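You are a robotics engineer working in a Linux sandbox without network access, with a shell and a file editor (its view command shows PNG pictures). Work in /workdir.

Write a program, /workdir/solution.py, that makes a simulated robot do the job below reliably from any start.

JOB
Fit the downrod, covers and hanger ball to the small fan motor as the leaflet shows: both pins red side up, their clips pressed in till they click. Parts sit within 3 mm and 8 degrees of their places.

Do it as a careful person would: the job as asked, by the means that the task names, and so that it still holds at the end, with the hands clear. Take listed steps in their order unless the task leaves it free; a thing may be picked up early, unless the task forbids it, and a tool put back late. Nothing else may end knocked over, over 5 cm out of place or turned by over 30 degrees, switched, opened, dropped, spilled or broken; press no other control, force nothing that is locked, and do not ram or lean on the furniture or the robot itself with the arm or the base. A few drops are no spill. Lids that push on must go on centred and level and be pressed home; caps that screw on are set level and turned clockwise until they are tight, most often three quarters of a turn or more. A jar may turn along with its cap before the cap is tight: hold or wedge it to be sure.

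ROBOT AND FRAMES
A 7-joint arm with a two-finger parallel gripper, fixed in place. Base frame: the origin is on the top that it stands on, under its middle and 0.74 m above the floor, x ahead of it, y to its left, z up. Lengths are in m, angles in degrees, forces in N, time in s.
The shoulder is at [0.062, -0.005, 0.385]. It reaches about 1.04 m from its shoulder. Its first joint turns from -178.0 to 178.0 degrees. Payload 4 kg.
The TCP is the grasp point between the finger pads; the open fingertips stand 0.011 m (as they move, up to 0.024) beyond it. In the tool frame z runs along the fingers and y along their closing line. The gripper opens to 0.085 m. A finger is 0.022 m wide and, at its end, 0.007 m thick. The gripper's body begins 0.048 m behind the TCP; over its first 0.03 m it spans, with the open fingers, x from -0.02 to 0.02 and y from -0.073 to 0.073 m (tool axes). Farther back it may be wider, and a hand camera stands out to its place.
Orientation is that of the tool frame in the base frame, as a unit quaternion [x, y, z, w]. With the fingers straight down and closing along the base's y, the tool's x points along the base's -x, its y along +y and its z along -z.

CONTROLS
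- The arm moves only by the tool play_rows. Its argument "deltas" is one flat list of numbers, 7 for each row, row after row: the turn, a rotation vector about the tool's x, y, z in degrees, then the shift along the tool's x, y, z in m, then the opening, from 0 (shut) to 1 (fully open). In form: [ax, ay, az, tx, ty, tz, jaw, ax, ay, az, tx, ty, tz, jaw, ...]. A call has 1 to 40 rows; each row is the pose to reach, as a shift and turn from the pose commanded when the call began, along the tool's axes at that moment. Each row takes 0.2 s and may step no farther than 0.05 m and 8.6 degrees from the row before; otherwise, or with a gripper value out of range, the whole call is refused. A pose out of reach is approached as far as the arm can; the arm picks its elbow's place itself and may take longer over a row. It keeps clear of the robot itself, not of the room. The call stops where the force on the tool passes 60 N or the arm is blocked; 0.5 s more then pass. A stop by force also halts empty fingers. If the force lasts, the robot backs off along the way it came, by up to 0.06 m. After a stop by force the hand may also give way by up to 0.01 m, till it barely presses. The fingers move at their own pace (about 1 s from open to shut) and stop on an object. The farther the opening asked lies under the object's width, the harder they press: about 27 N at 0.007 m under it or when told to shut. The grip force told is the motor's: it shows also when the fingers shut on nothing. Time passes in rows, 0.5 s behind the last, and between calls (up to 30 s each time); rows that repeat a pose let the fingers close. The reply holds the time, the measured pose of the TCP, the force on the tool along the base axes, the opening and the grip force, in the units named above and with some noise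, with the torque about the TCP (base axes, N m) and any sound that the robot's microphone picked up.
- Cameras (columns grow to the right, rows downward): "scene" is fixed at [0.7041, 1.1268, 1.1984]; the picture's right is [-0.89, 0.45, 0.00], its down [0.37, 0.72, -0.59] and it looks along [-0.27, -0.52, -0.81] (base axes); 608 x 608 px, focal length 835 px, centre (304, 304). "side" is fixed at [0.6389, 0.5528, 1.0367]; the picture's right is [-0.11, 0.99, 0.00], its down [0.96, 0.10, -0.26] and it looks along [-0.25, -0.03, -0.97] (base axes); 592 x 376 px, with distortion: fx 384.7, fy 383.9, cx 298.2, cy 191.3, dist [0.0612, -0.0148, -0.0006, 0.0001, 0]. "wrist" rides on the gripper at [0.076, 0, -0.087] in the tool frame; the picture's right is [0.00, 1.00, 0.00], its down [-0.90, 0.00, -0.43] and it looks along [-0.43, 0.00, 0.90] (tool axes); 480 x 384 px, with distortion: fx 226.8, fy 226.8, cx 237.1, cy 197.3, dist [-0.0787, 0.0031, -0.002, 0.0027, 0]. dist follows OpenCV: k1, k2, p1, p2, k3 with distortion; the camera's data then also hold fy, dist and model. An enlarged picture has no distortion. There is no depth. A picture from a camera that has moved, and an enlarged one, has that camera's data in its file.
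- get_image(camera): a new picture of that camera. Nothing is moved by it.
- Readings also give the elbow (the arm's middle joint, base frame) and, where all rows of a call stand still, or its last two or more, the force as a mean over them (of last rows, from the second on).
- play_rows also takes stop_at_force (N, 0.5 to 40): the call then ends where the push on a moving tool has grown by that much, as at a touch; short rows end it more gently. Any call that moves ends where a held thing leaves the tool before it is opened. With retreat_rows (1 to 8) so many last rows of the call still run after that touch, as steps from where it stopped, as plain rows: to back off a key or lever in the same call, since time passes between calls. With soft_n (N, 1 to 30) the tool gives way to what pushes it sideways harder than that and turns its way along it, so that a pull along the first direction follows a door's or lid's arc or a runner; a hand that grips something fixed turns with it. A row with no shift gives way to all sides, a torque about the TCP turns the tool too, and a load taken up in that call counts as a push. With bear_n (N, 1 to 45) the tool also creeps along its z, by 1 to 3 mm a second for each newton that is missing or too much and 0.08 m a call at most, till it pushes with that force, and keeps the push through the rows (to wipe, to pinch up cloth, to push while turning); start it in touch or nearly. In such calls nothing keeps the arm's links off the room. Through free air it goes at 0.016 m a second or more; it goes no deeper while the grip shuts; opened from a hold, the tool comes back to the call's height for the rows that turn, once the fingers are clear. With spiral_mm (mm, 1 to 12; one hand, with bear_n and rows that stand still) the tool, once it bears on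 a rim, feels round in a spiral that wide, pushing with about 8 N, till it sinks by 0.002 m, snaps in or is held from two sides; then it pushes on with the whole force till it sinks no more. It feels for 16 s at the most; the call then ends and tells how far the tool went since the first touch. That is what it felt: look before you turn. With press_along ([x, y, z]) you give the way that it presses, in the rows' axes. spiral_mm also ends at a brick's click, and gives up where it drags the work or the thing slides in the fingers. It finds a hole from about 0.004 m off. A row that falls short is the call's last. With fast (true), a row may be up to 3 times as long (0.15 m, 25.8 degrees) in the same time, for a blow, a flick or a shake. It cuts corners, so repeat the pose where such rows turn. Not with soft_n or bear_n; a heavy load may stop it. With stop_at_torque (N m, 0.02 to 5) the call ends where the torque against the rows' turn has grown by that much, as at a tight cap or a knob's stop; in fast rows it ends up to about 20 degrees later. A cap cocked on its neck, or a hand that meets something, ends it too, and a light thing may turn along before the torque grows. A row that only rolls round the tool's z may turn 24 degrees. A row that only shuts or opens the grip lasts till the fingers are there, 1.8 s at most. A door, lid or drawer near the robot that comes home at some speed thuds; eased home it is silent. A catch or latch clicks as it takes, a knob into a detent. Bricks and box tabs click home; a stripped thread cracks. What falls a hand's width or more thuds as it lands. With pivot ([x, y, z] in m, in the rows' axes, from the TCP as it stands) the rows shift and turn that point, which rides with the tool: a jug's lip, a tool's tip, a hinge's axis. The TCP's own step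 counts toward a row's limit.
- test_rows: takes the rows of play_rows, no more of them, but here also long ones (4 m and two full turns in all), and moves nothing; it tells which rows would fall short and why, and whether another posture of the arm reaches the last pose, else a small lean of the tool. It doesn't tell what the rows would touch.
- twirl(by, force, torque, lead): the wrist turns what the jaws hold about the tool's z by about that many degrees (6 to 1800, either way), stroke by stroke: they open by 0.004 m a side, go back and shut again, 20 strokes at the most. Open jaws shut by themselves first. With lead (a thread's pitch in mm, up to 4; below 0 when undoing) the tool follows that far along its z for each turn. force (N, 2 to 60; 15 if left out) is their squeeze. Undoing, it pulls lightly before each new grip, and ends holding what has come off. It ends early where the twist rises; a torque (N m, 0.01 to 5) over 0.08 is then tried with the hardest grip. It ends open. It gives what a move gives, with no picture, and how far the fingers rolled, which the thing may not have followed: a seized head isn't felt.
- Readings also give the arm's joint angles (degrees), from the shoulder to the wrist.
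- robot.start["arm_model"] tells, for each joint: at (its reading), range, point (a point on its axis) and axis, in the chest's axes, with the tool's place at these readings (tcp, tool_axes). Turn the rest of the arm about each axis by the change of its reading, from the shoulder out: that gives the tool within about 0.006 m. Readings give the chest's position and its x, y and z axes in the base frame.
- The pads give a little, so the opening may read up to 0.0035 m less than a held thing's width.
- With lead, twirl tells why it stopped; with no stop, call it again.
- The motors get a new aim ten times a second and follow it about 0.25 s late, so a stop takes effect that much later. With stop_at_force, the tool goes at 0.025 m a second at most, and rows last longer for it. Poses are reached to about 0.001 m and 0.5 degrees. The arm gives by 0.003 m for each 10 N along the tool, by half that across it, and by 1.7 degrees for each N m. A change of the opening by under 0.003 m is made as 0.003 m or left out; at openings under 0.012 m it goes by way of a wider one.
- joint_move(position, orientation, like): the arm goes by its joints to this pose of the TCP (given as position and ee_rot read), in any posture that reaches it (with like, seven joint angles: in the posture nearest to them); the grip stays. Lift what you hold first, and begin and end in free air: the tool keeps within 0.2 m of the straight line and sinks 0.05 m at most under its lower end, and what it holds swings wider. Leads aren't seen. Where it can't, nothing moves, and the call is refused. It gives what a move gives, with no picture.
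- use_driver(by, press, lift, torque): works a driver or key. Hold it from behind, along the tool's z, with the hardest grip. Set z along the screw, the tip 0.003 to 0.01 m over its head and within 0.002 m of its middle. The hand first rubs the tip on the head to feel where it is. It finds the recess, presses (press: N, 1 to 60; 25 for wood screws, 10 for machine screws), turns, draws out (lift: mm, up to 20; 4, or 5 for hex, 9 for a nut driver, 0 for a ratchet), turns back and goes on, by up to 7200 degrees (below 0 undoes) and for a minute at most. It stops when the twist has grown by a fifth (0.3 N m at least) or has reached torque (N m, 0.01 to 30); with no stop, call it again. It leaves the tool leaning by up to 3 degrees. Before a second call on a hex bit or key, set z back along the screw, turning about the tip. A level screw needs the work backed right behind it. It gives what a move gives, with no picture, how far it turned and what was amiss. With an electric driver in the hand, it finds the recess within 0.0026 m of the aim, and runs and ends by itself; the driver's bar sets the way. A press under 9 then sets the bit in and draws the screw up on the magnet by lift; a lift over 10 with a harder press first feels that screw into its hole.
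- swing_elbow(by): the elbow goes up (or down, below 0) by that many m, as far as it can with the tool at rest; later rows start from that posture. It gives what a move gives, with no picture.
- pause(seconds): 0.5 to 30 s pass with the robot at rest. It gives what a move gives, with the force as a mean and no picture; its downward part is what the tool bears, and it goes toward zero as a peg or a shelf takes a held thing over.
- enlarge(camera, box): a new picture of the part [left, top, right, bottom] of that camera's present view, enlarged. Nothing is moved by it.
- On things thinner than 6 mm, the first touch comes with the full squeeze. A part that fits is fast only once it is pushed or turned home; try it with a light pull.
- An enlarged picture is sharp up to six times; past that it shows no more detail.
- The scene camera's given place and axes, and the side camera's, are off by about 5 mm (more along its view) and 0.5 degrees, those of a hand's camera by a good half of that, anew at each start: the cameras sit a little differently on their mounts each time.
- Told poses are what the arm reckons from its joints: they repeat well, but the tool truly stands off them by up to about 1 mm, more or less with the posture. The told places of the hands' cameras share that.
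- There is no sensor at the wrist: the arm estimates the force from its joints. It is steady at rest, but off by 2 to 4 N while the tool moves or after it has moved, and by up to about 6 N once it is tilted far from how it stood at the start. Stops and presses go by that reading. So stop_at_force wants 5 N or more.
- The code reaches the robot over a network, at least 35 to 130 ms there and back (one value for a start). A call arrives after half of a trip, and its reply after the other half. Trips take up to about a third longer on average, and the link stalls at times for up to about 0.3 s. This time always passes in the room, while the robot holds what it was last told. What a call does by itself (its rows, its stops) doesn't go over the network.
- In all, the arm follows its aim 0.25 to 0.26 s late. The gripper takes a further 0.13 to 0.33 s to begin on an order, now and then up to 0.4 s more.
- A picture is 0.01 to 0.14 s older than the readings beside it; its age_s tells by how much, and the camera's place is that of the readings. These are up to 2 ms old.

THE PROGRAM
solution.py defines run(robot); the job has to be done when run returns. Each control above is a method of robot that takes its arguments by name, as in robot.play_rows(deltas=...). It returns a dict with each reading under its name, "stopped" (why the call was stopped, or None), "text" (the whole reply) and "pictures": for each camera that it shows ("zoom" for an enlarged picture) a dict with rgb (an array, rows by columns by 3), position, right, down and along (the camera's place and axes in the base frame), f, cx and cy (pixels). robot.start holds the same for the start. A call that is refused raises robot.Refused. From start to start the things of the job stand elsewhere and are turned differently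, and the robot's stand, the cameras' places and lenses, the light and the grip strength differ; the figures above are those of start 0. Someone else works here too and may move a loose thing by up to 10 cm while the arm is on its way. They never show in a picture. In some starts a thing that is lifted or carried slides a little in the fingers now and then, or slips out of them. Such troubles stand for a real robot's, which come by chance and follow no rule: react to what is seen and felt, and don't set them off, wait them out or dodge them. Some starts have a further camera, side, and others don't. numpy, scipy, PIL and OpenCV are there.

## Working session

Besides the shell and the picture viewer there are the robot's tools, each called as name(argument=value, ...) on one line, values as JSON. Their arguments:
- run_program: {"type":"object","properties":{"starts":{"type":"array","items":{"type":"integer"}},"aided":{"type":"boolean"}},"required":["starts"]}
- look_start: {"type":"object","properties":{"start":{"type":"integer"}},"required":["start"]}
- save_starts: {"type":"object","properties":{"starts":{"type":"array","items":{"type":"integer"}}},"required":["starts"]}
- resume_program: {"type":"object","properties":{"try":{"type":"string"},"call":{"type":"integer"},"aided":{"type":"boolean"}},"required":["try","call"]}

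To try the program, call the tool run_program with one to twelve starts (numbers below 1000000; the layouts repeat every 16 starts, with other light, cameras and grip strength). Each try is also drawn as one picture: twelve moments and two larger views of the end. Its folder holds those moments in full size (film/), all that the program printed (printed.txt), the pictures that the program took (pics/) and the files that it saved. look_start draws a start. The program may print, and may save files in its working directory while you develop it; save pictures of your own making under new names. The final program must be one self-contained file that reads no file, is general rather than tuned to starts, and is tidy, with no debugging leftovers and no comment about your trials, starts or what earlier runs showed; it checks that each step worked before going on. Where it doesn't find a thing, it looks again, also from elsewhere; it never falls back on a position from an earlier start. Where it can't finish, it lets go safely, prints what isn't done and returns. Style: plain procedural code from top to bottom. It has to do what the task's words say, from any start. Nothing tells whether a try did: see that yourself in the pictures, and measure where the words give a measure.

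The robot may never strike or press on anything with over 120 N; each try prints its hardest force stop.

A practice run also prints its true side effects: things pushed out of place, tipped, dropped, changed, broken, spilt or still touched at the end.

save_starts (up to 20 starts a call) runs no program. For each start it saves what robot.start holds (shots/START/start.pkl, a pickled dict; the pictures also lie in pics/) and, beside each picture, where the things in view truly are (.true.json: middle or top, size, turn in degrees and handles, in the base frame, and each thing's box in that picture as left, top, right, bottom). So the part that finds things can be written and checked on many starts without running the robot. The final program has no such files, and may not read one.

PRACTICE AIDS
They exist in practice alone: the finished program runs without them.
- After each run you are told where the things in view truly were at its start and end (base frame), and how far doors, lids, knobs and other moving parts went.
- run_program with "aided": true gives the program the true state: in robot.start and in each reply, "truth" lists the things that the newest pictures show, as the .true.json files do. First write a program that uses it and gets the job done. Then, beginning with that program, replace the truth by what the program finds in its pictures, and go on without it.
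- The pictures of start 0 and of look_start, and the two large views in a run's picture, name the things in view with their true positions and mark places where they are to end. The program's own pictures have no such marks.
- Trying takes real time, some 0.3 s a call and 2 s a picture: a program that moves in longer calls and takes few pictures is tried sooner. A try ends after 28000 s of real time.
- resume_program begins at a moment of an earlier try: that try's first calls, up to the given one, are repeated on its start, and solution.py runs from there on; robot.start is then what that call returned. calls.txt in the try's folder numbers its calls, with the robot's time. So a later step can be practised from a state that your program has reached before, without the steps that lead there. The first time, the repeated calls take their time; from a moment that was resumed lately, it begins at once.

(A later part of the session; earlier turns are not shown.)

```bash
cd /workdir; cat src/h_fit.py
```

```text
# ---------------------------------------------------------------- places on the motor

# In the leaflet's order: what each part goes on, and its seat in that part's frame.
SEATS = {"rod": ("motor", (0, 0, 91)), "lower pin": ("motor", (SLEEVE, 0, LOWER_HOLE)),
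         "lower clip": ("lower pin", -PIN_HOLE * X - CLIP_PIVOT), "cover": ("rod", (0, 0, -9)), "ring": ("rod", (0, 0, 53)),
         "canopy": ("rod", (0, 0, 63)), "ball": ("rod", (0, 0, 104)), "upper pin": ("ball", (SLEEVE, 0, BALL_HOLE)),
         "upper clip": ("upper pin", -PIN_HOLE * X - CLIP_PIVOT)}
# Parts that are lined up with the motor however their hosts have turned, and the point of the host that they go by.
SQUARE_WITH_MOTOR = {"ball": (0, 0, 136), "upper pin": (0, 0, BALL_HOLE),
                     "lower clip": (-PIN_HOLE, 0, 0), "upper clip": (-PIN_HOLE, 0, 0)}
# The loose part whose cross holes a pin has to find.
PIERCED = {"lower pin": "rod", "upper pin": "ball"}
# How far from its seat a part is halted to be lined up, and from where on it has entered its way there.
HALTS = dict(rod=(62, 46, 40, 35), pin=(58, 51, 48.5, 46), clip=(24, 21, 18, 15.3), cover=(185, 168, 163, 112),
             ring=(120, 104, 36, 30), canopy=(110, 94, 24, 19), ball=(72, 60, 55, 51))
ENTRY = dict(rod=32, pin=42, clip=12, cover=160, ring=99, canopy=89, ball=48)
# The point of a part to look at while it is fitted, and how much round it.
FOCUS = dict(rod=((0, 0, 10), 110), pin=((-30, 0, 0), 90), clip=((0, 3, 12), 55), cover=((0, 0, 45), 150),
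             ring=((0, 0, 0), 100), canopy=((0, 0, 20), 150), ball=((0, 0, 15), 100))
# How far a fitted part may have shifted since it was last seen.
PLAY = dict(rod=(0.2, 0.2, 0.2, 0.6, 0.6, 1), pin=(0.8, 0.3, 0.3, 2.5, 0.6, 0.6), clip=(1, 1, 1.5, 3, 3, 4),
            cover=(0.6, 0.6, 0.5, 0.6, 0.6, 1), ring=(0.6, 0.6, 1, 1, 1, 1), canopy=(0.8, 0.8, 1, 1, 1, 1),
            ball=(0.8, 0.8, 0.3, 0.5, 0.5, 0.7))
IN_THE_FINGERS = np.array([1.5, 0.4, 1.5, 1.5, 3, 1.5])


def way_out(name):
    """The direction, in the part's frame, from which it is pushed to its seat."""
    return X if kind(name) == "pin" else Z


def seat_of(name, short=0.0):
    """Where a part is to end, or so far short of that."""
    host, place = SEATS[name]
    T = things[host]["T"]
    if name in SQUARE_WITH_MOTOR:
        point, motor = SQUARE_WITH_MOTOR[name], things["motor"]["T"]
        T = shift(carry(T, point) - carry(motor, point)) @ motor
    return T @ shift(place + short * way_out(name))


def off_seat(name):
    return inverse(seat_of(name)) @ pose_of(name)


def misfit(name):
    """How far a part is short of its seat, how far beside the way to it, and by how much it is turned."""
    D = off_seat(name)
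    short = float(D[:3, 3] @ way_out(name))
    angle = angle_between(D[:3, 2], Z) if things[name]["shape"].get("plain") else apart(D, np.eye(4))[1]
    return short, float(np.linalg.norm(D[:3, 3] - short * way_out(name))), angle


def roll_of(name):
    """How far a pin or a clip is turned about the pin's axis."""
    return heading(off_seat(name)[1:3, 1])


def yaw_of(name):
    """How far a part is turned about the vertical."""
    return heading(off_seat(name)[:3, 0])


def is_seated(name):
    short, beside, angle = misfit(name)
    return abs(short) < 2.5 and beside < 3 and angle < (4 if name in ("rod", "ball") else 6)


def is_entered(name):
    """Whether the part is so far on its way that it can only be moved along it."""
    short, beside, _ = misfit(name)
    return -10 < short < ENTRY[kind(name)] and beside < 12


def lies_in_hole(name):
    """Whether this is a pin so far in that it can only slide and roll."""
    return kind(name) == "pin" and is_entered(name) and misfit(name)[0] < 30


def stands_in_pin(name):
    """Whether this is a clip that has been let go with its leg in the pin's hole, however the pin has rolled."""
    if kind(name) != "clip" or things[name]["held"] or things[name].get("lost"):
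        return False
    *aside, along = carry(inverse(off_seat(name)), CLIP_PIVOT)
    return np.hypot(*aside) < 4 and 3 < along < 14


def stands_askew(name):
    """Whether a clip is out of line with its pin, and it is still worth trying to square it. Once clicked it can't turn."""
    thing = things[name]
    if not stands_in_pin(name) or "clicked" in thing:
        return False
    return thing.get("upset") or angle_between(off_seat(name)[:3, 0], X) > 5.5 + thing.get("squared", 0)


def needs_pin_set(name):
    """Whether the pin has to be set right for this clip: it is not home, or it has rolled aside with the clip.

    The lower pin is out of sight later on, so it is left with the least roll."""
    thing, pin = things[name], SEATS[name][0]
    if not stands_in_pin(name):
        return not is_done(pin)
    most = 20 if "clicked" not in thing else 2.5 if pin == "lower pin" else 5.5
    return (misfit(pin)[0] > 2 or abs(roll_of(name)) > most) and thing.get("righted", 0) < 3


def is_barred(name):
    """Whether this is a pin whose cross holes have turned away before it is in."""
    return name in PIERCED and not is_entered(name) and abs(wrapped(yaw_of(PIERCED[name]), 180)) > 4


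def is_done(name):
    thing = things[name]
    return not thing["held"] and not thing.get("lost") and ("clicked" in thing if kind(name) == "clip" else is_seated(name))


# ---------------------------------------------------------------- watching the part at hand

def hosts_of(name):
    """The fitted parts to measure along with this one, each allowed its play, and the motor if it is near."""
    host = SEATS[name][0]
    free = [n for n in (host, "ball" if name == "upper clip" else "rod") if n not in ("motor", name)]
    for n in free:
        doubt(things[n], PLAY[kind(n)])
    return list(dict.fromkeys(free)), ["motor"] if name in ("rod", "lower pin", "lower clip", "cover") else []


def doubt_grip(body, way, spread):
    """Doubts how a part sits in the fingers. A clip can only lie flat between the pads."""
    flat = 0.1 if "wire" in body["shape"] else 1.0
    return doubt(body, spread * [1, 1, 1, flat, 1, flat], inverse(body["T"]) @ shift(way["pinch"]))


def spun_guesses(name):
    """Ways in which the rod or the ball may have turned about its axis."""
    thing = things[name]
    spins = range(-40, 41, 8) if name in ("rod", "ball") else ()
    return [doubt(dict(thing, T=thing["T"] @ turn(Z, spin)), [1, 1, 1, 1, 1, 4]) for spin in spins]


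def rolled_guesses(name):
    """Ways in which a pin may lie in its hole."""
    thing, short = things[name], misfit(name)[0]
    frame = inverse(tool_now()) if thing["held"] else np.eye(4)
    poses = [frame @ seat_of(name, s) @ turn(X, roll) for s in {0, 6, 3 * round(short / 3)} for roll in range(0, 360, 15)]
    return [doubt(dict(T=T, shape=thing["shape"], held=thing["held"]), [3, 0.5, 0.5, 8, 1, 1]) for T in poses]


def standing_guesses(name, rolls):
    """Ways in which a clip may stand in its pin's hole. Its straight leg alone would pass for a clip seen edge-on."""
    yaws, play = ((0,), 3) if "clicked" in things[name] else (range(-30, 31, 15), 10)
    poses = [seat_of(name, 0.5) @ turned_about(turn(Z, yaw), CLIP_PIVOT, turn(X, roll)) for roll in rolls for yaw in yaws]
    return [doubt(dict(things[name], T=T), [1, 1, 1, 8, 3, play], shift(CLIP_PIVOT)) for T in poses]


def slid_guesses(name):
    """Ways in which the held part may have slid down or swung between the pads, or been squared up by them."""
    thing = things[name]
    pinch, down, starts = thing["way"]["pinch"], unit(-tool_now()[2, :3] * [1, 0, 1]), [thing["T"]]
    if kind(name) == "pin":
        face = max((side * thing["T"][:3, k] for k in (1, 2) for side in (1, -1)), key=lambda normal: normal[1])
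        squared = turned_about(thing["T"], pinch, aligning(face, Y))
        starts = [squared, thing["T"]] if angle_between(face, Y) > 4 else [squared]
    poses = [shift(length * down) @ turned_about(T, pinch, turn(Y, angle))
             for T, angle, length in product(starts, range(-36, 37, 9), (0, 5, 10, 15))]
    return [doubt_grip(dict(T=T, shape=thing["shape"], held=True), thing["way"], 2 * IN_THE_FINGERS) for T in poses]


def finds_it_slid(name, gain):
    """Looks whether quite another pose of the held part agrees better by so much, and if so takes note of that."""
    thing = things[name]
    views = both_cameras(middle_of(name), frame_size(thing["shape"]) + 30)
    before = best_fit(views, [thing], [thing], bystanders(), (0,))[0]
    guesses = rolled_guesses(name) if lies_in_hole(name) else slid_guesses(name) + spun_guesses(name)
    quality, _, body = likeliest(views, name, guesses)
    if quality < max(SEEN, before + gain):
        return False
    thing.update(T=body["T"], anchor=body["T"], quality=0.0)
    return True


def sees_load(name, free=(), fixed=(), wider=0.0):
    """Measures how the held part sits in the fingers, together with the given things. Returns whether it is seen.

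    The wrist camera alone tells little of a part's place between the pads: it only corrects what both cameras saw last."""
    thing, (point, size) = things[name], FOCUS[kind(name)]
    free_pin = kind(name) == "pin" and not is_entered(name)
    for again in (True, False):
        views = both_cameras(carry(pose_of(name), point), size + wider)
        wrist, scene = (share_in_sight(view, name) for view in views)
        if wrist + scene < 0.2:
            return True
        from_both = scene > (0.35 if free_pin else 0.2)
        slack = 1.0 if from_both else 0.1 if free_pin or kind(name) == "clip" else 0.4
        thing["T"] = thing["T" if from_both else "anchor"]
        doubt_grip(thing, thing["way"], IN_THE_FINGERS * [slack, 1, slack, 1, slack, 1])
        quality = observe(views, [name, *free], fixed)
        edge_on = kind(name) == "clip" and not from_both
        gain = 0.1 if free_pin and not from_both else 0.04
        if quality > max(0.7, thing["quality"] - 0.07) or edge_on or not (again and finds_it_slid(name, gain)):
            break
    thing.update(quality=quality, from_both=from_both, anchor=thing["T" if from_both else "anchor"])
    return quality > SEEN


def look_at_load(name, wider=0.0):
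    """Measures the held part against what it is to go on."""
    if not sees_load(name, *hosts_of(name), wider):
        raise Trouble(f"the {name} is not seen in the fingers")


def has_slid(name):
    """Whether the part sits in the fingers too differently from the grip that was planned."""
    way = things[name]["way"]
    distance, angle = apart(*(T @ shift(way["pinch"]) for T in (way["T"], inverse(things[name]["T"]))))
    return distance > 3 or angle > 6


def follow_motor():
    """Measures whether the motor has slid on the board, by the lowest part that shows, and moves all on it along."""
    stack = ["motor"] + [n for n in SEATS if is_entered(n) and not things[n]["held"] and not things[n].get("lost")]
    lead, height = ("ball", 220) if "ball" in stack else ("rod", 215) if "cover" in stack else ("motor", 105)
    before = doubt_resting(things[lead], [2, 2, 0.02, 0.01, 0.01, 0.7 if lead == "motor" else 0.05])["T"]
    observe(both_cameras(carry(things["motor"]["T"], height * Z), 90), [lead])
    slid = things[lead]["T"] @ inverse(before)
    for name in stack:
        things[name]["T"] = slid @ (before if name == lead else things[name]["T"])


def sees_in_place(name):
    """Measures a part that rests on the motor against what it rests on. Returns whether it is seen."""
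    thing, spread = things[name], 3 * np.array(PLAY[kind(name)])
    views = both_cameras(middle_of(name), frame_size(thing["shape"]) + 25)
    guesses, fair = (rolled_guesses(name), 0.75) if lies_in_hole(name) else (spun_guesses(name), 0.85)
    if guesses and (before := best_fit(views, [doubt(thing, spread)], [thing], bystanders(), (0,))[0]) < fair:
        quality, _, body = likeliest(views, name, guesses)
        if quality > before + 0.06:
            thing["T"] = body["T"]
    free, fixed = hosts_of(name)
    doubt(thing, spread)
    thing["quality"] = observe(views, [name, *free], fixed)
    return thing["quality"] > SEEN


def sees_standing(name, views):
    """Measures how a clip stands in its pin, which is also the best measure of the pin's roll. Returns whether it does."""
    thing, pin = things[name], SEATS[name][0]
    quality, _, body = likeliest(views, name, standing_guesses(name, range(-12, 13, 6)))
    if quality < 0.8:
        quality, _, body = likeliest(views, name, standing_guesses(name, range(-110, 111, 10)))
    thing.update(T=body["T"], lost=quality < 0.7)
    if not stands_in_pin(name):
        return False
    things[pin].update(T=things[pin]["T"] @ turn(X, roll_of(name) - roll_of(pin) + (0 if "clicked" in thing else 5)), lost=False)
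    free, fixed = hosts_of(name)
    doubt(thing, PLAY["clip"], shift(CLIP_PIVOT))
    thing["quality"] = observe(views, [name, *free], fixed)
    return stands_in_pin(name)


def look_at_resting(name):
    thing = things[name]
    if is_entered(name):
        sees_in_place(name)
    else:
        tilt = 4 if kind(name) == "pin" else 2
        doubt_resting(thing, [1, 1, 0.7, 2, 2, 2] if kind(name) == "clip" else [2, 2, 1, tilt, tilt, 3])
        thing["quality"] = observe(both_cameras(middle_of(name), frame_size(thing["shape"])), [name])
    if thing["quality"] < SEEN:
        thing["lost"] = True
        raise Trouble(f"the {name} is not seen where it was")


def inspect_pin(name):
    """Looks down on a pin in its hole for how far it is in and where its red face points."""
    look_from(carry(things[name]["T"], 5.5 * X), heading(seat_of(name)[:3, 0]), 0, 200)
    follow_motor()
    quality, _, body = likeliest(both_cameras(middle_of(name), 110), name, rolled_guesses(name))
    things[name].update(T=body["T"], lost=quality < SEEN)


def inspect_clip(name):
    """Looks at a clip that should stand in its pin: face-on and, if that leaves open how it is turned, from the side.

    One that has clicked can't have left its pin, nor that its hole."""
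    (pin, place), clicked, views = SEATS[name], "clicked" in things[name], []
    for azimuth, lean in (0, 25), (65, 15), (-65, 15):
        look_from(carry(seat_of(name), 20 * Z), heading(-seat_of(name)[:3, 0]) + azimuth, lean, 190)
        follow_motor()
        views = both_cameras(carry(seat_of(name), 18 * Z), 100) + views
        if sees_standing(name, views) and (clicked or len(views) > 2 or share_in_sight(views[1], name) > 0.4):
            return
    things[name]["lost"] = True
    inspect_pin(pin)
    things[pin]["lost"] &= not clicked
    things[name].update(T=things[pin]["T"] @ shift(place), lost=not clicked)


def look_at_fitted(name):
    """Measures a part that has been let go on the motor, if need be from other sides; if it is not there, it is lost."""
    thing, short = things[name], misfit(name)[0]
    sunk = shift(-short * seat_of(name)[:3, 2]) @ thing["T"]
    guesses = [thing["T"]] if kind(name) == "pin" or short < 1 else [sunk, thing["T"]]
< truncated lines 304-591 >
... it aside for a look. Returns the aim that this gives."""
    start, head, back, aim = rig["aim"], pose_of(name)[:3, 3], shift(6 * seat_of(name)[:3, 0]), None
    for yaw in (0, 25, -25, 40, -40, 55, -55):
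        aside = back @ turned_about(start, head, turn(Z, yaw))
        joints = settle_near(aside, rig["joints"])
        if is_shown(name, [aside, start], joints) and not (yaw and beyond_range(joints, 4).any()):
            if yaw:
                glide(aside, pace=3)
                look_at_load(name, wider=30)
                aim = amended_aim(name, station, None)
                glide(start, pace=3)
            break
    return aim


def stations_of(name):
    """Where the part is halted on its way in, from its seat.

    A clip is first held where both cameras see it, the ball where it doesn't hide the rod from the wrist camera."""
    halts, tool = [short * way_out(name) for short in HALTS[kind(name)]], inverse(things[name]["T"])
    if name == "ball":
        beside = halts[0] - 45 * unit(tool[:3, 0] * [1, 1, 0])
        return [beside, *halts] if can_stand(seat_of(name) @ shift(beside) @ tool, 10) else halts
    if kind(name) != "clip":
        return halts
    beside = np.array([-30.0, 0, 44])
    farther = (0, 0, 40), (-40, 0, 0), (-30, -40, 40), (-40, 0, 60), (-80, -40, 40)
    ways = [[beside]] + [[beside + step, beside] for step in farther]
    return next((way for way in ways if shows_clip(name, way)), ways[0]) + halts


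def bring_in(name):
    """Carries the held part to its way in and along that till it is about to enter. Returns False if it slides on the way."""
    stations = stations_of(name)
    travel_low(seat_of(name) @ shift(stations[0]) @ inverse(things[name]["T"]), OVER_LOOSE_PARTS, 20)
    follow_motor()
    aim = show_pin(name, stations[-1]) if kind(name) == "pin" else None
    for here, onward in zip(stations, stations[1:]):
        look_at_load(name, wider=2 * np.linalg.norm(np.cross(here, way_out(name))))
        if has_slid(name) and not is_entered(name):
            return False
        aim = amended_aim(name, stations[-1], aim)
        if glide(shift(seat_of(name)[:3, :3] @ (onward - stations[-1])) @ aim, pace=3, stop_at_force=8):
            break
    return True


def roll_by(pin, degrees):
    """Turns the hand about the axis of the pin's hole."""
    head, axis, angles = pose_of(pin)[:3, 3], seat_of(pin)[:3, 0], np.linspace(0, degrees, 2 + int(abs(degrees) / 10))[1:]
    glide(*[turned_about(rig["aim"], head, turn(axis, angle)) for angle in angles], pace=1, stop_at_force=8)


def roll_upright(name):
    """Rolls the held pin in its hole till it stands as this grip is to leave it."""
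    for _ in range(4):
        look_at_load(name)
        roll = roll_of(name) - things[name]["way"]["roll"]
        if abs(roll) < 1.5:
            return
        roll_by(name, -np.clip(0.95 * roll, -90, 90))


def step_aside(name, line, step):
    """Moves the hand across the part's way in, to this step beside the point where it stood before."""
    axes = seat_of(name)[:3, :3]
    aside = ((line - rig["aim"][:3, 3]) @ axes + step) * (1 - way_out(name))
    glide(shift(axes @ aside) @ rig["aim"], pace=1)


def slide_home(name):
    """Lowers the part to its seat; where it catches on an edge, eases it back and tries a little to the side."""
    caught, tries, steps = np.inf, 0, sidesteps(name, 0.9)
    for _ in range(30):
        stopped = push(name, -0.6, min(7 + tries / 2, 10))
        look_at_load(name)
        left = misfit(name)[0]
        if left < 7:
            return
        push(name, left + (3 if stopped else 5), 15)
        if left < caught - 2:
            look_at_load(name)
            steer(name, seat_of(name, misfit(name)[0]), pace=1, stop_at_force=12)
            line, tries = rig["aim"][:3, 3], 0
        if tries == len(steps):
            break
        step_aside(name, line, steps[tries])
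        caught, tries = left, tries + 1
    raise Trouble(f"the {name} does not slide home")


def push_through(name):
    """Pushes a pin through the cross holes; where it catches, draws it back till the rod stands free and tries to the side.

    Quick strokes carry the upper pin's tip over the holes' edges, on which it is apt to lodge and tip the rod."""
    end, line, stood, steps = things[name]["way"]["short"], rig["aim"][:3, 3], things["motor"]["T"], sidesteps(name, 0.5)
    while steps and apart(stood, things["motor"]["T"])[0] < 25:
        left, seat = misfit(name)[0], seat_of(name)
        target = max(end - 1.2, 27 if left > 31 else 8 if left > 12 else -2)
        stopped = push(name, target, None if name == "upper pin" and target > 0 else 7)
        follow_motor()
        look_at_load(name)
        left = misfit(name)[0]
        if target < end and left < end + 5.5:
            return
        if stopped or left > target + 4:
            push(name, left + min(apart(seat, seat_of(name))[0], 9) + 6, 15, pace=3)
            step_aside(name, line, steps.pop(0) * (2 if left > 39 else 1))
            follow_motor()
    raise Trouble(f"the {name} does not slide home")


def find_hole(name):
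    """Sinks the clip's straight leg into the pin's hole."""
    for aside in sidesteps(name, 0.6)[:6]:
        push(name, min(misfit(name)[0], 5), 6, pace=0.8)
        look_at_load(name)
        short, beside, _ = misfit(name)
        if short < 8 and beside < 2.2:
            return
        if short < 11.5 or abs(roll_of(SEATS[name][0])) > 10:
            break
        push(name, HALTS["clip"][-2], 15)
        look_at_load(name)
        steer(name, seat_of(name, HALTS["clip"][-1]) @ shift(aside), pace=3, stop_at_force=8)
    raise Trouble(f"the {name} does not find the pin's hole")


def press_down(name, line, down, length):
    """Presses a clip in small steps, the tool going through a point and so far beyond it. Returns whether it was heard to snap.

    Under load the arm yields to the side, and under mere fingertips the rod tips away; each step makes up for that."""
    bias, rig["heard"], line = rig["force"], "", line - seat_of(name)[:3, 3]
    for _ in range(50):
        off = seat_of(name)[:3, 3] + line - tool_now()[:3, 3]
        if "snap" in rig["heard"] or np.linalg.norm(rig["force"] - bias) > 33 or -off @ down > length:
            break
        aside = off - down * (off @ down)
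        step = 1.2 if held() or np.linalg.norm(aside) < 1.5 else 0.0
        glide(shift(0.85 * aside + step * down) @ rig["aim"], pace=0.7)
        if not held() and "snap" not in rig["heard"]:
            follow_motor()
    if "snap" in rig["heard"]:
        things[name].update(clicked=True, righted=0)
    return "clicked" in things[name]


def to_hole(name):
    """The level step that would bring a clip's tip to where it belongs, and draw the pin fully home."""
    seat = seat_of(name) @ shift(-max(0.45, misfit(SEATS[name][0])[0]), 0, 0)
    return -seat[:3, :2] @ (inverse(seat) @ pose_of(name))[:2, 3]


def best_reach(name, ways):
    """The best of these ways for the empty hand to come to a clip in its pin; a tight one only if there is no other."""
    goal = goals_for(name, 30)[0]
    for slack in (0, 1, 2, 3):
        for _, way in cheapest(ways, lambda way: way["cost"] + cost_of_fitting(name, dict(way, slack=slack), goal, {}), 8):
            return way
    raise Trouble(f"there is no way to reach the {name}")


def reach_for_clip(name, way, point, last):
    """Brings the empty fingers down to so high over a clip in its pin, lined up on this point of it.

    Returns where the tool would touch it."""
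    def on_clip():
        return shift(carry(pose_of(name), point) - carry(seat_of(name), point)) @ seat_of(name) @ way["T"]

    ready_jaws(way["opening"])
    travel(shift(0, 0, 35) @ on_clip())
    for height, pace in (14, 2), (last, 0.8):
        follow_motor()
        glide(shift(0, 0, height) @ on_clip() @ inverse(tool_now()) @ rig["aim"], pace=pace, stop_at_force=8)
    return on_clip()[:3, 3]


def press_from_above(name):
    """Presses a clip that stands in its pin home with the fingertips, straight towards the pin's axis, or it would topple.

    A narrow gap between them keeps the loop from swivelling, but at the top of the rod it would drag that aside."""
    _, aside, up = carry(off_seat(name), CLIP_TOP) - CLIP_PIVOT
    slant, gap = -heading((up, aside)), 4.5 if name == "lower clip" else 0.0
    way, down = best_reach(name, fingertip_presses(slant, gap)), -(seat_of(name) @ turn(X, slant))[:3, 2]
    snapped = press_down(name, reach_for_clip(name, way, CLIP_PIVOT, 3), down, 7)
    glide(shift(-12 * down) @ rig["reading"], pace=3)
    withdraw(40)
    if not snapped:
        things[name]["upset"] = True
        raise Trouble(f"the {name} did not click")


def square_up(name):
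    """Shuts the fingers on the loop of a clip that stands askew in its pin, and turns it into line."""
    thing, yaw = things[name], yaw_of(name)
    thing.update(squared=thing.get("squared", 0) + 1, upset=False)
    square = best_reach(name, loop_pinches())
    way = best_reach(name, [dict(square, T=turn(Z, a) @ square["T"], cost=20 * abs(a - yaw), yaw=a)
                            for a in np.linspace(yaw, 0, 6)])
    reach_for_clip(name, way, 24 * Z, 0)
    set_jaws(0)
    glide(turned_about(rig["aim"], carry(thing["T"], 24 * Z), turn(Z, -way["yaw"])), pace=1, dwell=3, stop_at_force=8)
    thing.update(T=inverse(tool_now()) @ seat_of(name, misfit(name)[0]), held=True, gripped=rig["width"])
    let_go(name)


def right_pin(name):
    """Takes a clip's pin by its head and sets it right. A clip that stands in it goes along."""
    thing, pin, goes_along = things[name], SEATS[name][0], stands_in_pin(name)
    free_hand()
    before = things[pin]["T"]
    thing["righted"] = thing.get("righted", 0) + goes_along
    fetch(pin)
    fit_held(pin)
    if goes_along:
        thing["T"] = things[pin]["T"] @ inverse(before) @ thing["T"]


def click_home(name):
    """Presses the held clip into its pin and, if that has rolled the pin, rolls it back."""
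    pin, centring, down = SEATS[name][0], to_hole(name), -seat_of(name)[:3, 2]
    unloaded, line = shift(centring) @ rig["aim"], tool_now()[:3, 3] + centring
    press_down(name, line, down, misfit(name)[0] + 4.5)
    glide(shift(down * ((tool_now()[:3, 3] - line) @ down + 0.3)) @ unloaded, pace=1.5)
    off = line - tool_now()[:3, 3]
    glide(shift(off - down * (off @ down)) @ rig["aim"], pace=0.7)
    for _ in range(3):
        if not sees_in_place(pin) or abs(roll_of(pin)) < 3.5:
            break
        roll_by(pin, -np.clip(0.9 * roll_of(pin), -5, 5))


def set_clip(name):
    """Puts the held clip into its pin. It is left standing there if the grip can't press it home, or it slides up the pads."""
    thing = things[name]
    find_hole(name)
    if thing["way"]["short"] == 0:
        click_home(name)
    thing["T"] = inverse(tool_now()) @ seat_of(name, 0 if "clicked" in thing else 1.2)


def fit_held(name):
    """Fits the part that is held, lets go and looks at it. Does nothing more if it slides on its way there."""
    if not is_entered(name):
        if not bring_in(name):
            return
    elif kind(name) == "pin":
        roll_upright(name)
    else:
        look_at_load(name)
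        steer(name, seat_of(name, misfit(name)[0] + 0.5), pace=3, stop_at_force=8)
    if kind(name) == "clip":
        set_clip(name)
    elif kind(name) == "pin":
        push_through(name)
    else:
        slide_home(name)
    let_go(name)
    if kind(name) != "clip":
        look_at_fitted(name)


def back_off(name):
    """Gets the hand away from the work. A part that would stay where it is on its way in is left there."""
    if not held():
        return withdraw()
    short, beside, _ = misfit(name)
    if is_entered(name) and dict(clip="clicked" in things[name], pin=short < 22).get(kind(name), True):
        let_go(name)
    elif beside < 12 and short < HALTS[kind(name)][0]:
        push(name, HALTS[kind(name)][0], 15)


def free_hand():
    """Lets go of what is held, if anything: where it is, or else on the board."""
    if held():
        back_off(held())
    if held():
        put_aside(held())


def recover(name):
    """After trouble, backs off and looks at what may have been upset. A clip is kept in the fingers."""
    back_off(held() or name)
    if held() and kind(held()) != "clip":
        put_aside(held())
    if kind(name) != "clip":
        if not held() and is_entered(name):
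            look_at_fitted(name)
        if name in PIERCED and (things[name].get("lost") or not is_entered(name)):
            look_from(seat_of(name)[:3, 3], outward(seat_of(name)[:3, 3]), -5, 220)
            follow_motor()
            sees_in_place(PIERCED[name])
    elif not held() and np.linalg.norm(off_seat(name)[:3, 3]) < 25:
        inspect_clip(name)
    elif lies_in_hole(SEATS[name][0]):
        inspect_pin(SEATS[name][0])


def work_on(name):
    """Does what the part, or for a clip its pin, needs next. Returns False if it needs nothing more."""
    if kind(name) == "clip" and needs_pin_set(name):
        right_pin(name)
    elif stands_askew(name):
        square_up(name)
    elif is_barred(name):
        free_hand()
        fetch(PIERCED[name])
        fit_held(PIERCED[name])
    elif is_done(name):
        return False
    elif stands_in_pin(name):
        press_from_above(name)
    else:
        fetch(name)
        fit_held(name)
    if stands_in_pin(name):
        inspect_clip(name)
    return True


def fit_part(name):
    """Works on the part till it is seen to be fitted; tries anew when something goes wrong."""
    troubled = False
    for _ in range(18):
        try:
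            if troubled:
                recover(name)
            troubled = False
            if not work_on(name):
                return
        except Impasse:
            if held() or not is_done(name):
                raise
            return
        except Trouble as trouble:
            print(f"Trying again: {trouble}.")
            troubled = True
    if held() or not is_done(name):
        raise Impasse(f"the {name} could not be fitted")


def survey():
    """Finds the kit, measures the cameras on it and finds the parts."""
    find_kit()
    calibrate()
    over(230, -50)
    calibrate_scene_camera()
    for name in ("lower clip", "upper clip"):
        things[name] = estimate(holder_poses(name)[0], PLAY["clip"], SHAPES["clip"])
    search(["cover", "canopy", "rod", "ball", "ring", "lower pin", "upper pin"])


def run(robot):
    set_up(robot)
    left = list(SEATS)
    try:
        survey()
        while left:
            fit_part(left[0])
            if misfit(name := left.pop(0))[2] > 8:
                print(f"The {name} is in, but does not seem to stand square.")
    except (Trouble, robot.Refused) as trouble:
        print(f"Stopped: {trouble}. Not fitted: {', '.join(left)}.")
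    with suppress(Trouble, robot.Refused):
        free_hand()
        glide(raised(rig["aim"], 60), stop_at_force=15)
```

```bash
cd /workdir; sed -n 300,595p src/h_fit.py
```

```text
    """Measures a part that has been let go on the motor, if need be from other sides; if it is not there, it is lost."""
    thing, short = things[name], misfit(name)[0]
    sunk = shift(-short * seat_of(name)[:3, 2]) @ thing["T"]
    guesses = [thing["T"]] if kind(name) == "pin" or short < 1 else [sunk, thing["T"]]
    for azimuth in (None, 0, 90, -90):
        if azimuth is not None:
            look_from(middle_of(name), outward(middle_of(name)) + azimuth, -5, 260)
        for thing["T"] in guesses:
            thing["lost"] = not sees_in_place(name)
            if not thing["lost"]:
                return
    if lies_in_hole(name):
        inspect_pin(name)


# ---------------------------------------------------------------- taking and laying down

def steer(name, pose, **how):
    """Moves the held part from where it is seen to be to the pose."""
    return glide(pose @ inverse(pose_of(name)) @ rig["aim"], **how)


def withdraw(distance=50.0):
    """Takes the open hand away by the clearest of a few straight ways."""
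    back, closing = -rig["aim"][:3, 2], rig["aim"][:3, 1]

    def room(way):
        poses = [shift(way * h) @ tool_now() for h in (3, 7, 12, 20, 30, distance)]
        return sum(min(hand_room(T, rig["width"], ["table"]), 4) for T in poses) - 100 * (not in_reach(poses[-1], 3))

    inward = unit((rig["arm"]["points"][0] - rig["aim"][:3, 3]) * [1, 1, 0])
    ways = [Z, back, unit(back + Z), unit(back + 0.5 * inward), unit(Z + 0.5 * inward), unit(back - 0.5 * back[2] * Z)]
    way = max(ways, key=room)
    glide(shift(10 * unit(way - closing * (way @ closing))) @ rig["aim"], shift(way * distance) @ rig["aim"], pace=8)


def ready_jaws(opening):
    """Orders an opening for the empty hand, once nothing stands between the fingers or close beside them.

    The fingers would leave out a small change, so that is made by way of a wider opening."""
    openings = [opening + 8, opening] if 0.7 < abs(rig["width"] - opening) < 3.5 else [opening]
    for _ in range(5):
        if min(hand_room(tool_now(), width, ["table"]) for width in np.linspace(rig["width"], openings[0], 8)) > 5:
            break
        withdraw(35)
    for opening in openings:
        set_jaws(opening)


def let_go(name):
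    """Opens the fingers and takes the hand away.

    For a clip they open no wider than the rod beside it allows, and leave it straight away from the pin, not to roll that."""
    thing = things[name]
    thing.update(T=pose_of(name), held=False)
    for opening in (5.5, 6.5, 8) if kind(name) == "clip" else (thing["way"]["opening"],):
        if rig["width"] < thing["gripped"] + 2:
            set_jaws(opening)
    if stands_in_pin(name):
        glide(shift(thing["T"][:3, :3] @ [0, 4, 17]) @ rig["aim"], pace=3, stop_at_force=10)
    withdraw()


def as_gripped(name):
    """The pose in which a part is to be taken. A clip that leans in its block is set square, or it would jam there."""
    T = things[name]["T"]
    if kind(name) != "clip" or T[2, 2] < 0.95 or is_entered(name):
        return T
    across = kit()[:3, 0] * np.sign(kit()[:3, 0] @ T[:3, 0])
    return turned_about(T, carry(T, CLIP_FOOT + 5 * Z), aligning(T[:3, 0], across))


def pick(name, way):
    """Comes down on the part and takes it. Returns False if it turns out not to lie as the grip needs it."""
    thing = things[name]
    if kind(name) == "clip":
        look_from(middle_of(name), heading(-thing["T"][:3, 0]), 25, 190)
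        look_at_resting(name)
    ready_jaws(way["opening"])
    travel(above(thing["T"] @ way["T"], 45, way))
    for height in (15, 0):
        look_at_resting(name)
        if np.isinf(cost_of_taking(name, way, as_gripped(name), -0.8)):
            return False
        onto = as_gripped(name) @ way["T"]
        if glide(above(onto, height, way) @ inverse(tool_now()) @ rig["aim"], pace=3 if height else 1.5, stop_at_force=8):
            raise Trouble(f"the hand met something on its way to the {name}")
    in_hand = shift((inverse(tool_now()) @ onto)[:3, 3] * [1, 0, 1]) @ inverse(way["T"])
    set_jaws(max(0.0, way["width"] - 8))
    if rig["width"] > way["width"] + 1:
        glide(rig["aim"], dwell=3)
    if not max(0.5, way["width"] - 4) < rig["width"] < way["width"] + 2.5:
        set_jaws(way["opening"])
        thing["lost"] = True
        raise Trouble(f"the fingers did not close on the {name}")
    thing.update(T=in_hand, anchor=in_hand, held=True, way=way, gripped=rig["width"])
    return True


def lift(name):
    """Lifts the part that was just taken; one that sticks is left where it is."""
    start = rig["aim"]
    freed = start @ shift(0, 0, -30) if things[name]["way"].get("ducks") else shift(0, 0, 14) @ start
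    if glide(freed, pace=2.5, stop_at_force=9 if kind(name) == "clip" else 20):
        glide(start, pace=2, stop_at_force=9)
        let_go(name)
        raise Trouble(f"the {name} sticks")
    glide(shift(0, 0, 16) @ freed, raised(freed, 31), pace=5)
    leave_the_edge(name)
    if not sees_load(name):
        raise Trouble(f"the {name} is not seen in the fingers")


def leave_the_edge(name):
    """Carries a part that was lifted near the table's edge in over the board, as far as the way is clear."""
    start, middle = rig["aim"], middle_of(name)
    steps = [length * turn(Z, azimuth)[:3, 0] for length in (30, 60, 90, 120) for azimuth in range(0, 360, 20)]
    gains = [(safety(middle + step) - safety(middle) - 0.15 * np.linalg.norm(step), shift(step) @ start) for step in steps]
    for T in best_first(gains, 10) if carry(inverse(kit()), middle)[1] < TABLE_EDGE + 95 else []:
        if way_is_clear([T], [12]):
            return glide(T, pace=5, stop_at_force=10)


def sidesteps(name, step):
    """Small steps to the sides of a part's way in, first across the edges of the cross holes."""
    first = Z if kind(name) == "pin" else X
    return [step * k * side for k in (1, 2, 3) for side in (first, -first, Y, -Y)]


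def lay_down(name, place):
    """Sets the held part down by feel, then looks how it has come to rest."""
    travel_low(shift(0, 0, 45) @ place @ inverse(things[name]["T"]), 0, 12, pace=5, stop_at_force=12)
    for height in (28, 14) if kind(name) in ("rod", "clip") else (6,):
        sees_load(name)
        steer(name, shift(0, 0, height) @ place, pace=4, stop_at_force=6)
    for aside in [0 * X] + sidesteps(name, 0.5):
        steer(name, shift(0, 0, -0.5) @ place @ shift(aside), pace=1.2, stop_at_force=6)
        if kind(name) != "clip" or pose_of(name)[2, 3] < place[2, 3] + 4:
            break
        steer(name, shift(0, 0, 13) @ place @ shift(aside), pace=2)
    let_go(name)
    if kind(name) != "clip":
        look_from(middle_of(name), outward(middle_of(name)), -10, 260)
        if not recognise(name, things[name]["T"], fallen=True):
            things[name]["lost"] = True


def put_aside(name):
    """Lays the held part down on an open spot: upright if the grip allows that, else as it hangs."""
    part, way = kind(name), present_grip(name)
    for gap, rest in product((0, 12), (rests(part)[0], grounded(part, pose_of(name)))):
        for poses in places(name, rest) if clears_floor(part, shift(0, 0, gap) @ rest, way) else []:
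            for _, place in cheapest(poses, lambda T: cost_of_taking(name, way, shift(0, 0, gap) @ T, -0.8), 18):
                return lay_down(name, shift(0, 0, gap) @ place)
    raise Impasse(f"there is no place to put the {name} down")


def goals_for(name, first, last=0.0):
    """The ways through which the part may go, from so far short of its seat to so far.

    A symmetric part may go in with a spin; a pin that lies rolled in its hole may be left with some of that roll."""
    options = [(0, 0, 0)]
    if things[name]["shape"].get("plain"):
        options = [(0, spin, 0) for spin in range(0, 360, 15)]
    elif name in ("rod", "ball"):
        options = [(abs(wrapped(spin - yaw_of(name))), spin, 0) for spin in (0, 180)]
    elif kind(name) == "pin" and is_entered(name):
        options += [(5 * abs(roll), 0, roll) for roll in range(-150, 151, 15) if abs(roll) < abs(roll_of(name)) - 20]
    stops = list(np.linspace(last, first, int((first - last) / 45) + 2))
    if kind(name) == "clip" and not things[name]["held"]:
        stops.append(last - 2)
    return [dict(cost=cost, spin=spin, roll=roll, short=last,
                 poses=[seat_of(name, short) @ turn(Z, spin) @ turn(X, roll) for short in stops]) for cost, spin, roll in options]


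def aimed(name, way, goal):
    """The grip together with where it is to leave the part. A symmetric part's turn is counted from that goal."""
    thing, spin = things[name], turn(Z, goal["spin"])
    thing["T"] = thing["T"] @ inverse(spin)
    return dict(way, T=spin @ way["T"], short=goal["short"], roll=goal["roll"])


def exchange(name):
    """Names the other end of the rod its top, or gives the name of the first pin or clip to the second."""
    if name == "rod":
        things[name]["T"] = things[name]["T"] @ shift(0, 0, ROD_LENGTH) @ turn(Y, 180)
    else:
        twin = name.replace("lower", "upper")
        things[name], things[twin] = things[twin], things[name]


def choose_plan(name):
    """A grip, then either the goal to push the part to or the place to lay it down for a better grip.

    As a last resort there is neither: the part is just to be taken out of its corner."""
    if is_entered(name):
        rolled = kind(name) == "pin" and abs(roll_of(name)) > 5
        return plan_taking(name, goals_for(name, max(misfit(name)[0], 0)), False, rolling_grips() if rolled else ())
    choice = not things[name]["held"] and name in ("rod", "lower pin", "lower clip")
    resorts = dict(pin=[(0, True), (14, False), (14, True)], clip=[(6, False), (0, True)]).get(kind(name), [(0, True)])
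    for last, relay in [(0, False), *resorts]:
        for _ in range(1 + choice):
            if plan := plan_taking(name, goals_for(name, HALTS[kind(name)][0], last), relay):
                return plan
            if choice:
                exchange(name)
    if not things[name]["held"]:
        ways = (dict(way, ducks=ducks) for ducks in (False, True) for way in grips(kind(name)))
        for _, way in cheapest(ways, lambda way: cost_of_taking(name, way, things[name]["T"]), 12):
            return way, None, None
    return None


def follow_plan(name, way, goal, place):
    """Takes the part as planned, and lays it down again if that is the plan. Returns whether it is held ready to be fitted."""
    entered = is_entered(name)
    if goal:
        way = aimed(name, way, goal)
    if held():
        things[name].update(way=way, anchor=things[name]["T"])
    elif not pick(name, way):
        return False
    elif not entered:
        lift(name)
    if has_slid(name):
        return False
    if place is not None:
        lay_down(name, place)
    elif goal is None:
        put_aside(name)
    return goal is not None


def fetch(name):
    """Gets the part into a grip in which it can be fitted. Where there is none, it looks at the part anew, once."""
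    for fitted in filter(is_done, ("cover", "ring", "canopy")):   # their seats on the rod are known better than they are seen
        things[fitted]["T"] = seat_of(fitted)
    looked_anew = False
    for _ in range(12):
        lost = [n for n, thing in things.items() if thing.get("lost")]
        if lost and not held():
            search(lost, [middle_of(n) for n in lost])
        plan = choose_plan(name)
        if plan is None and held():
            free_hand()
        elif plan is None and (looked_anew or is_entered(name)):
            break
        elif plan is None:
            things[name]["lost"] = looked_anew = True
        elif follow_plan(name, *plan):
            return
    raise Impasse(f"there is no way to take the {name}")


# ---------------------------------------------------------------- fitting parts

def push(name, short, force=None, pace=1.5):
    """Pushes the held part on till it is so far short of its seat. Returns whether it met that force first.

    With no force to stop at, it goes in one quick stroke."""
    way = things["motor"]["T"][:3, :3] @ way_out(name)
    how = dict(pace=pace, stop_at_force=force) if force else {}
    return glide(shift(way * (short - misfit(name)[0])) @ rig["aim"], **how)


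def is_shown(name, tools, joints):
    """Whether the scene camera sees the held part with the tool at the first of these poses, and it can go through them all."""
    points = hand_points(rig["width"])
    if joints is None or not in_reach(tools[0], 3) or any(clearance(carry(T, points)) < 3 for T in steps_through(tools, 8)):
        return False
    view = dict(make_view(rig["cameras"]["scene"], "scene"), tool=tools[0], links=links(joints, 14))
    return share_in_sight(view, name) > 0.45


def shows_clip(name, stations):
    tools = [seat_of(name) @ shift(station) @ inverse(things[name]["T"]) for station in stations]
    return can_stand(tools[0], 4) and is_shown(name, tools, postures(tools[0], rig["joints"])[0])


def amended_aim(name, station, aim):
    """The aim that brings the held part to this station by the last look, merged with that by the looks before.

    The arm stops a little off each time, and the wrist camera alone misjudges a pin's height."""
    seen = seat_of(name) @ shift(station) @ inverse(pose_of(name)) @ rig["aim"]
    if aim is None:
        return seen
    unsure = kind(name) == "pin" and not things[name].get("from_both")
    return part_way(aim, seen, 0.25 if unsure else 0.5 if apart(aim, seen)[0] < 1.5 else 1.0)


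def show_pin(name, station):
    """Where the hand hides the held pin from the scene camera, turns it aside for a look. Returns the aim that this gives."""
    start, head, back, aim = rig["aim"], pose_of(name)[:3, 3], shift(6 * seat_of(name)[:3, 0]), None
    for yaw in (0, 25, -25, 40, -40, 55, -55):
        aside = back @ turned_about(start, head, turn(Z, yaw))
        joints = settle_near(aside, rig["joints"])
```

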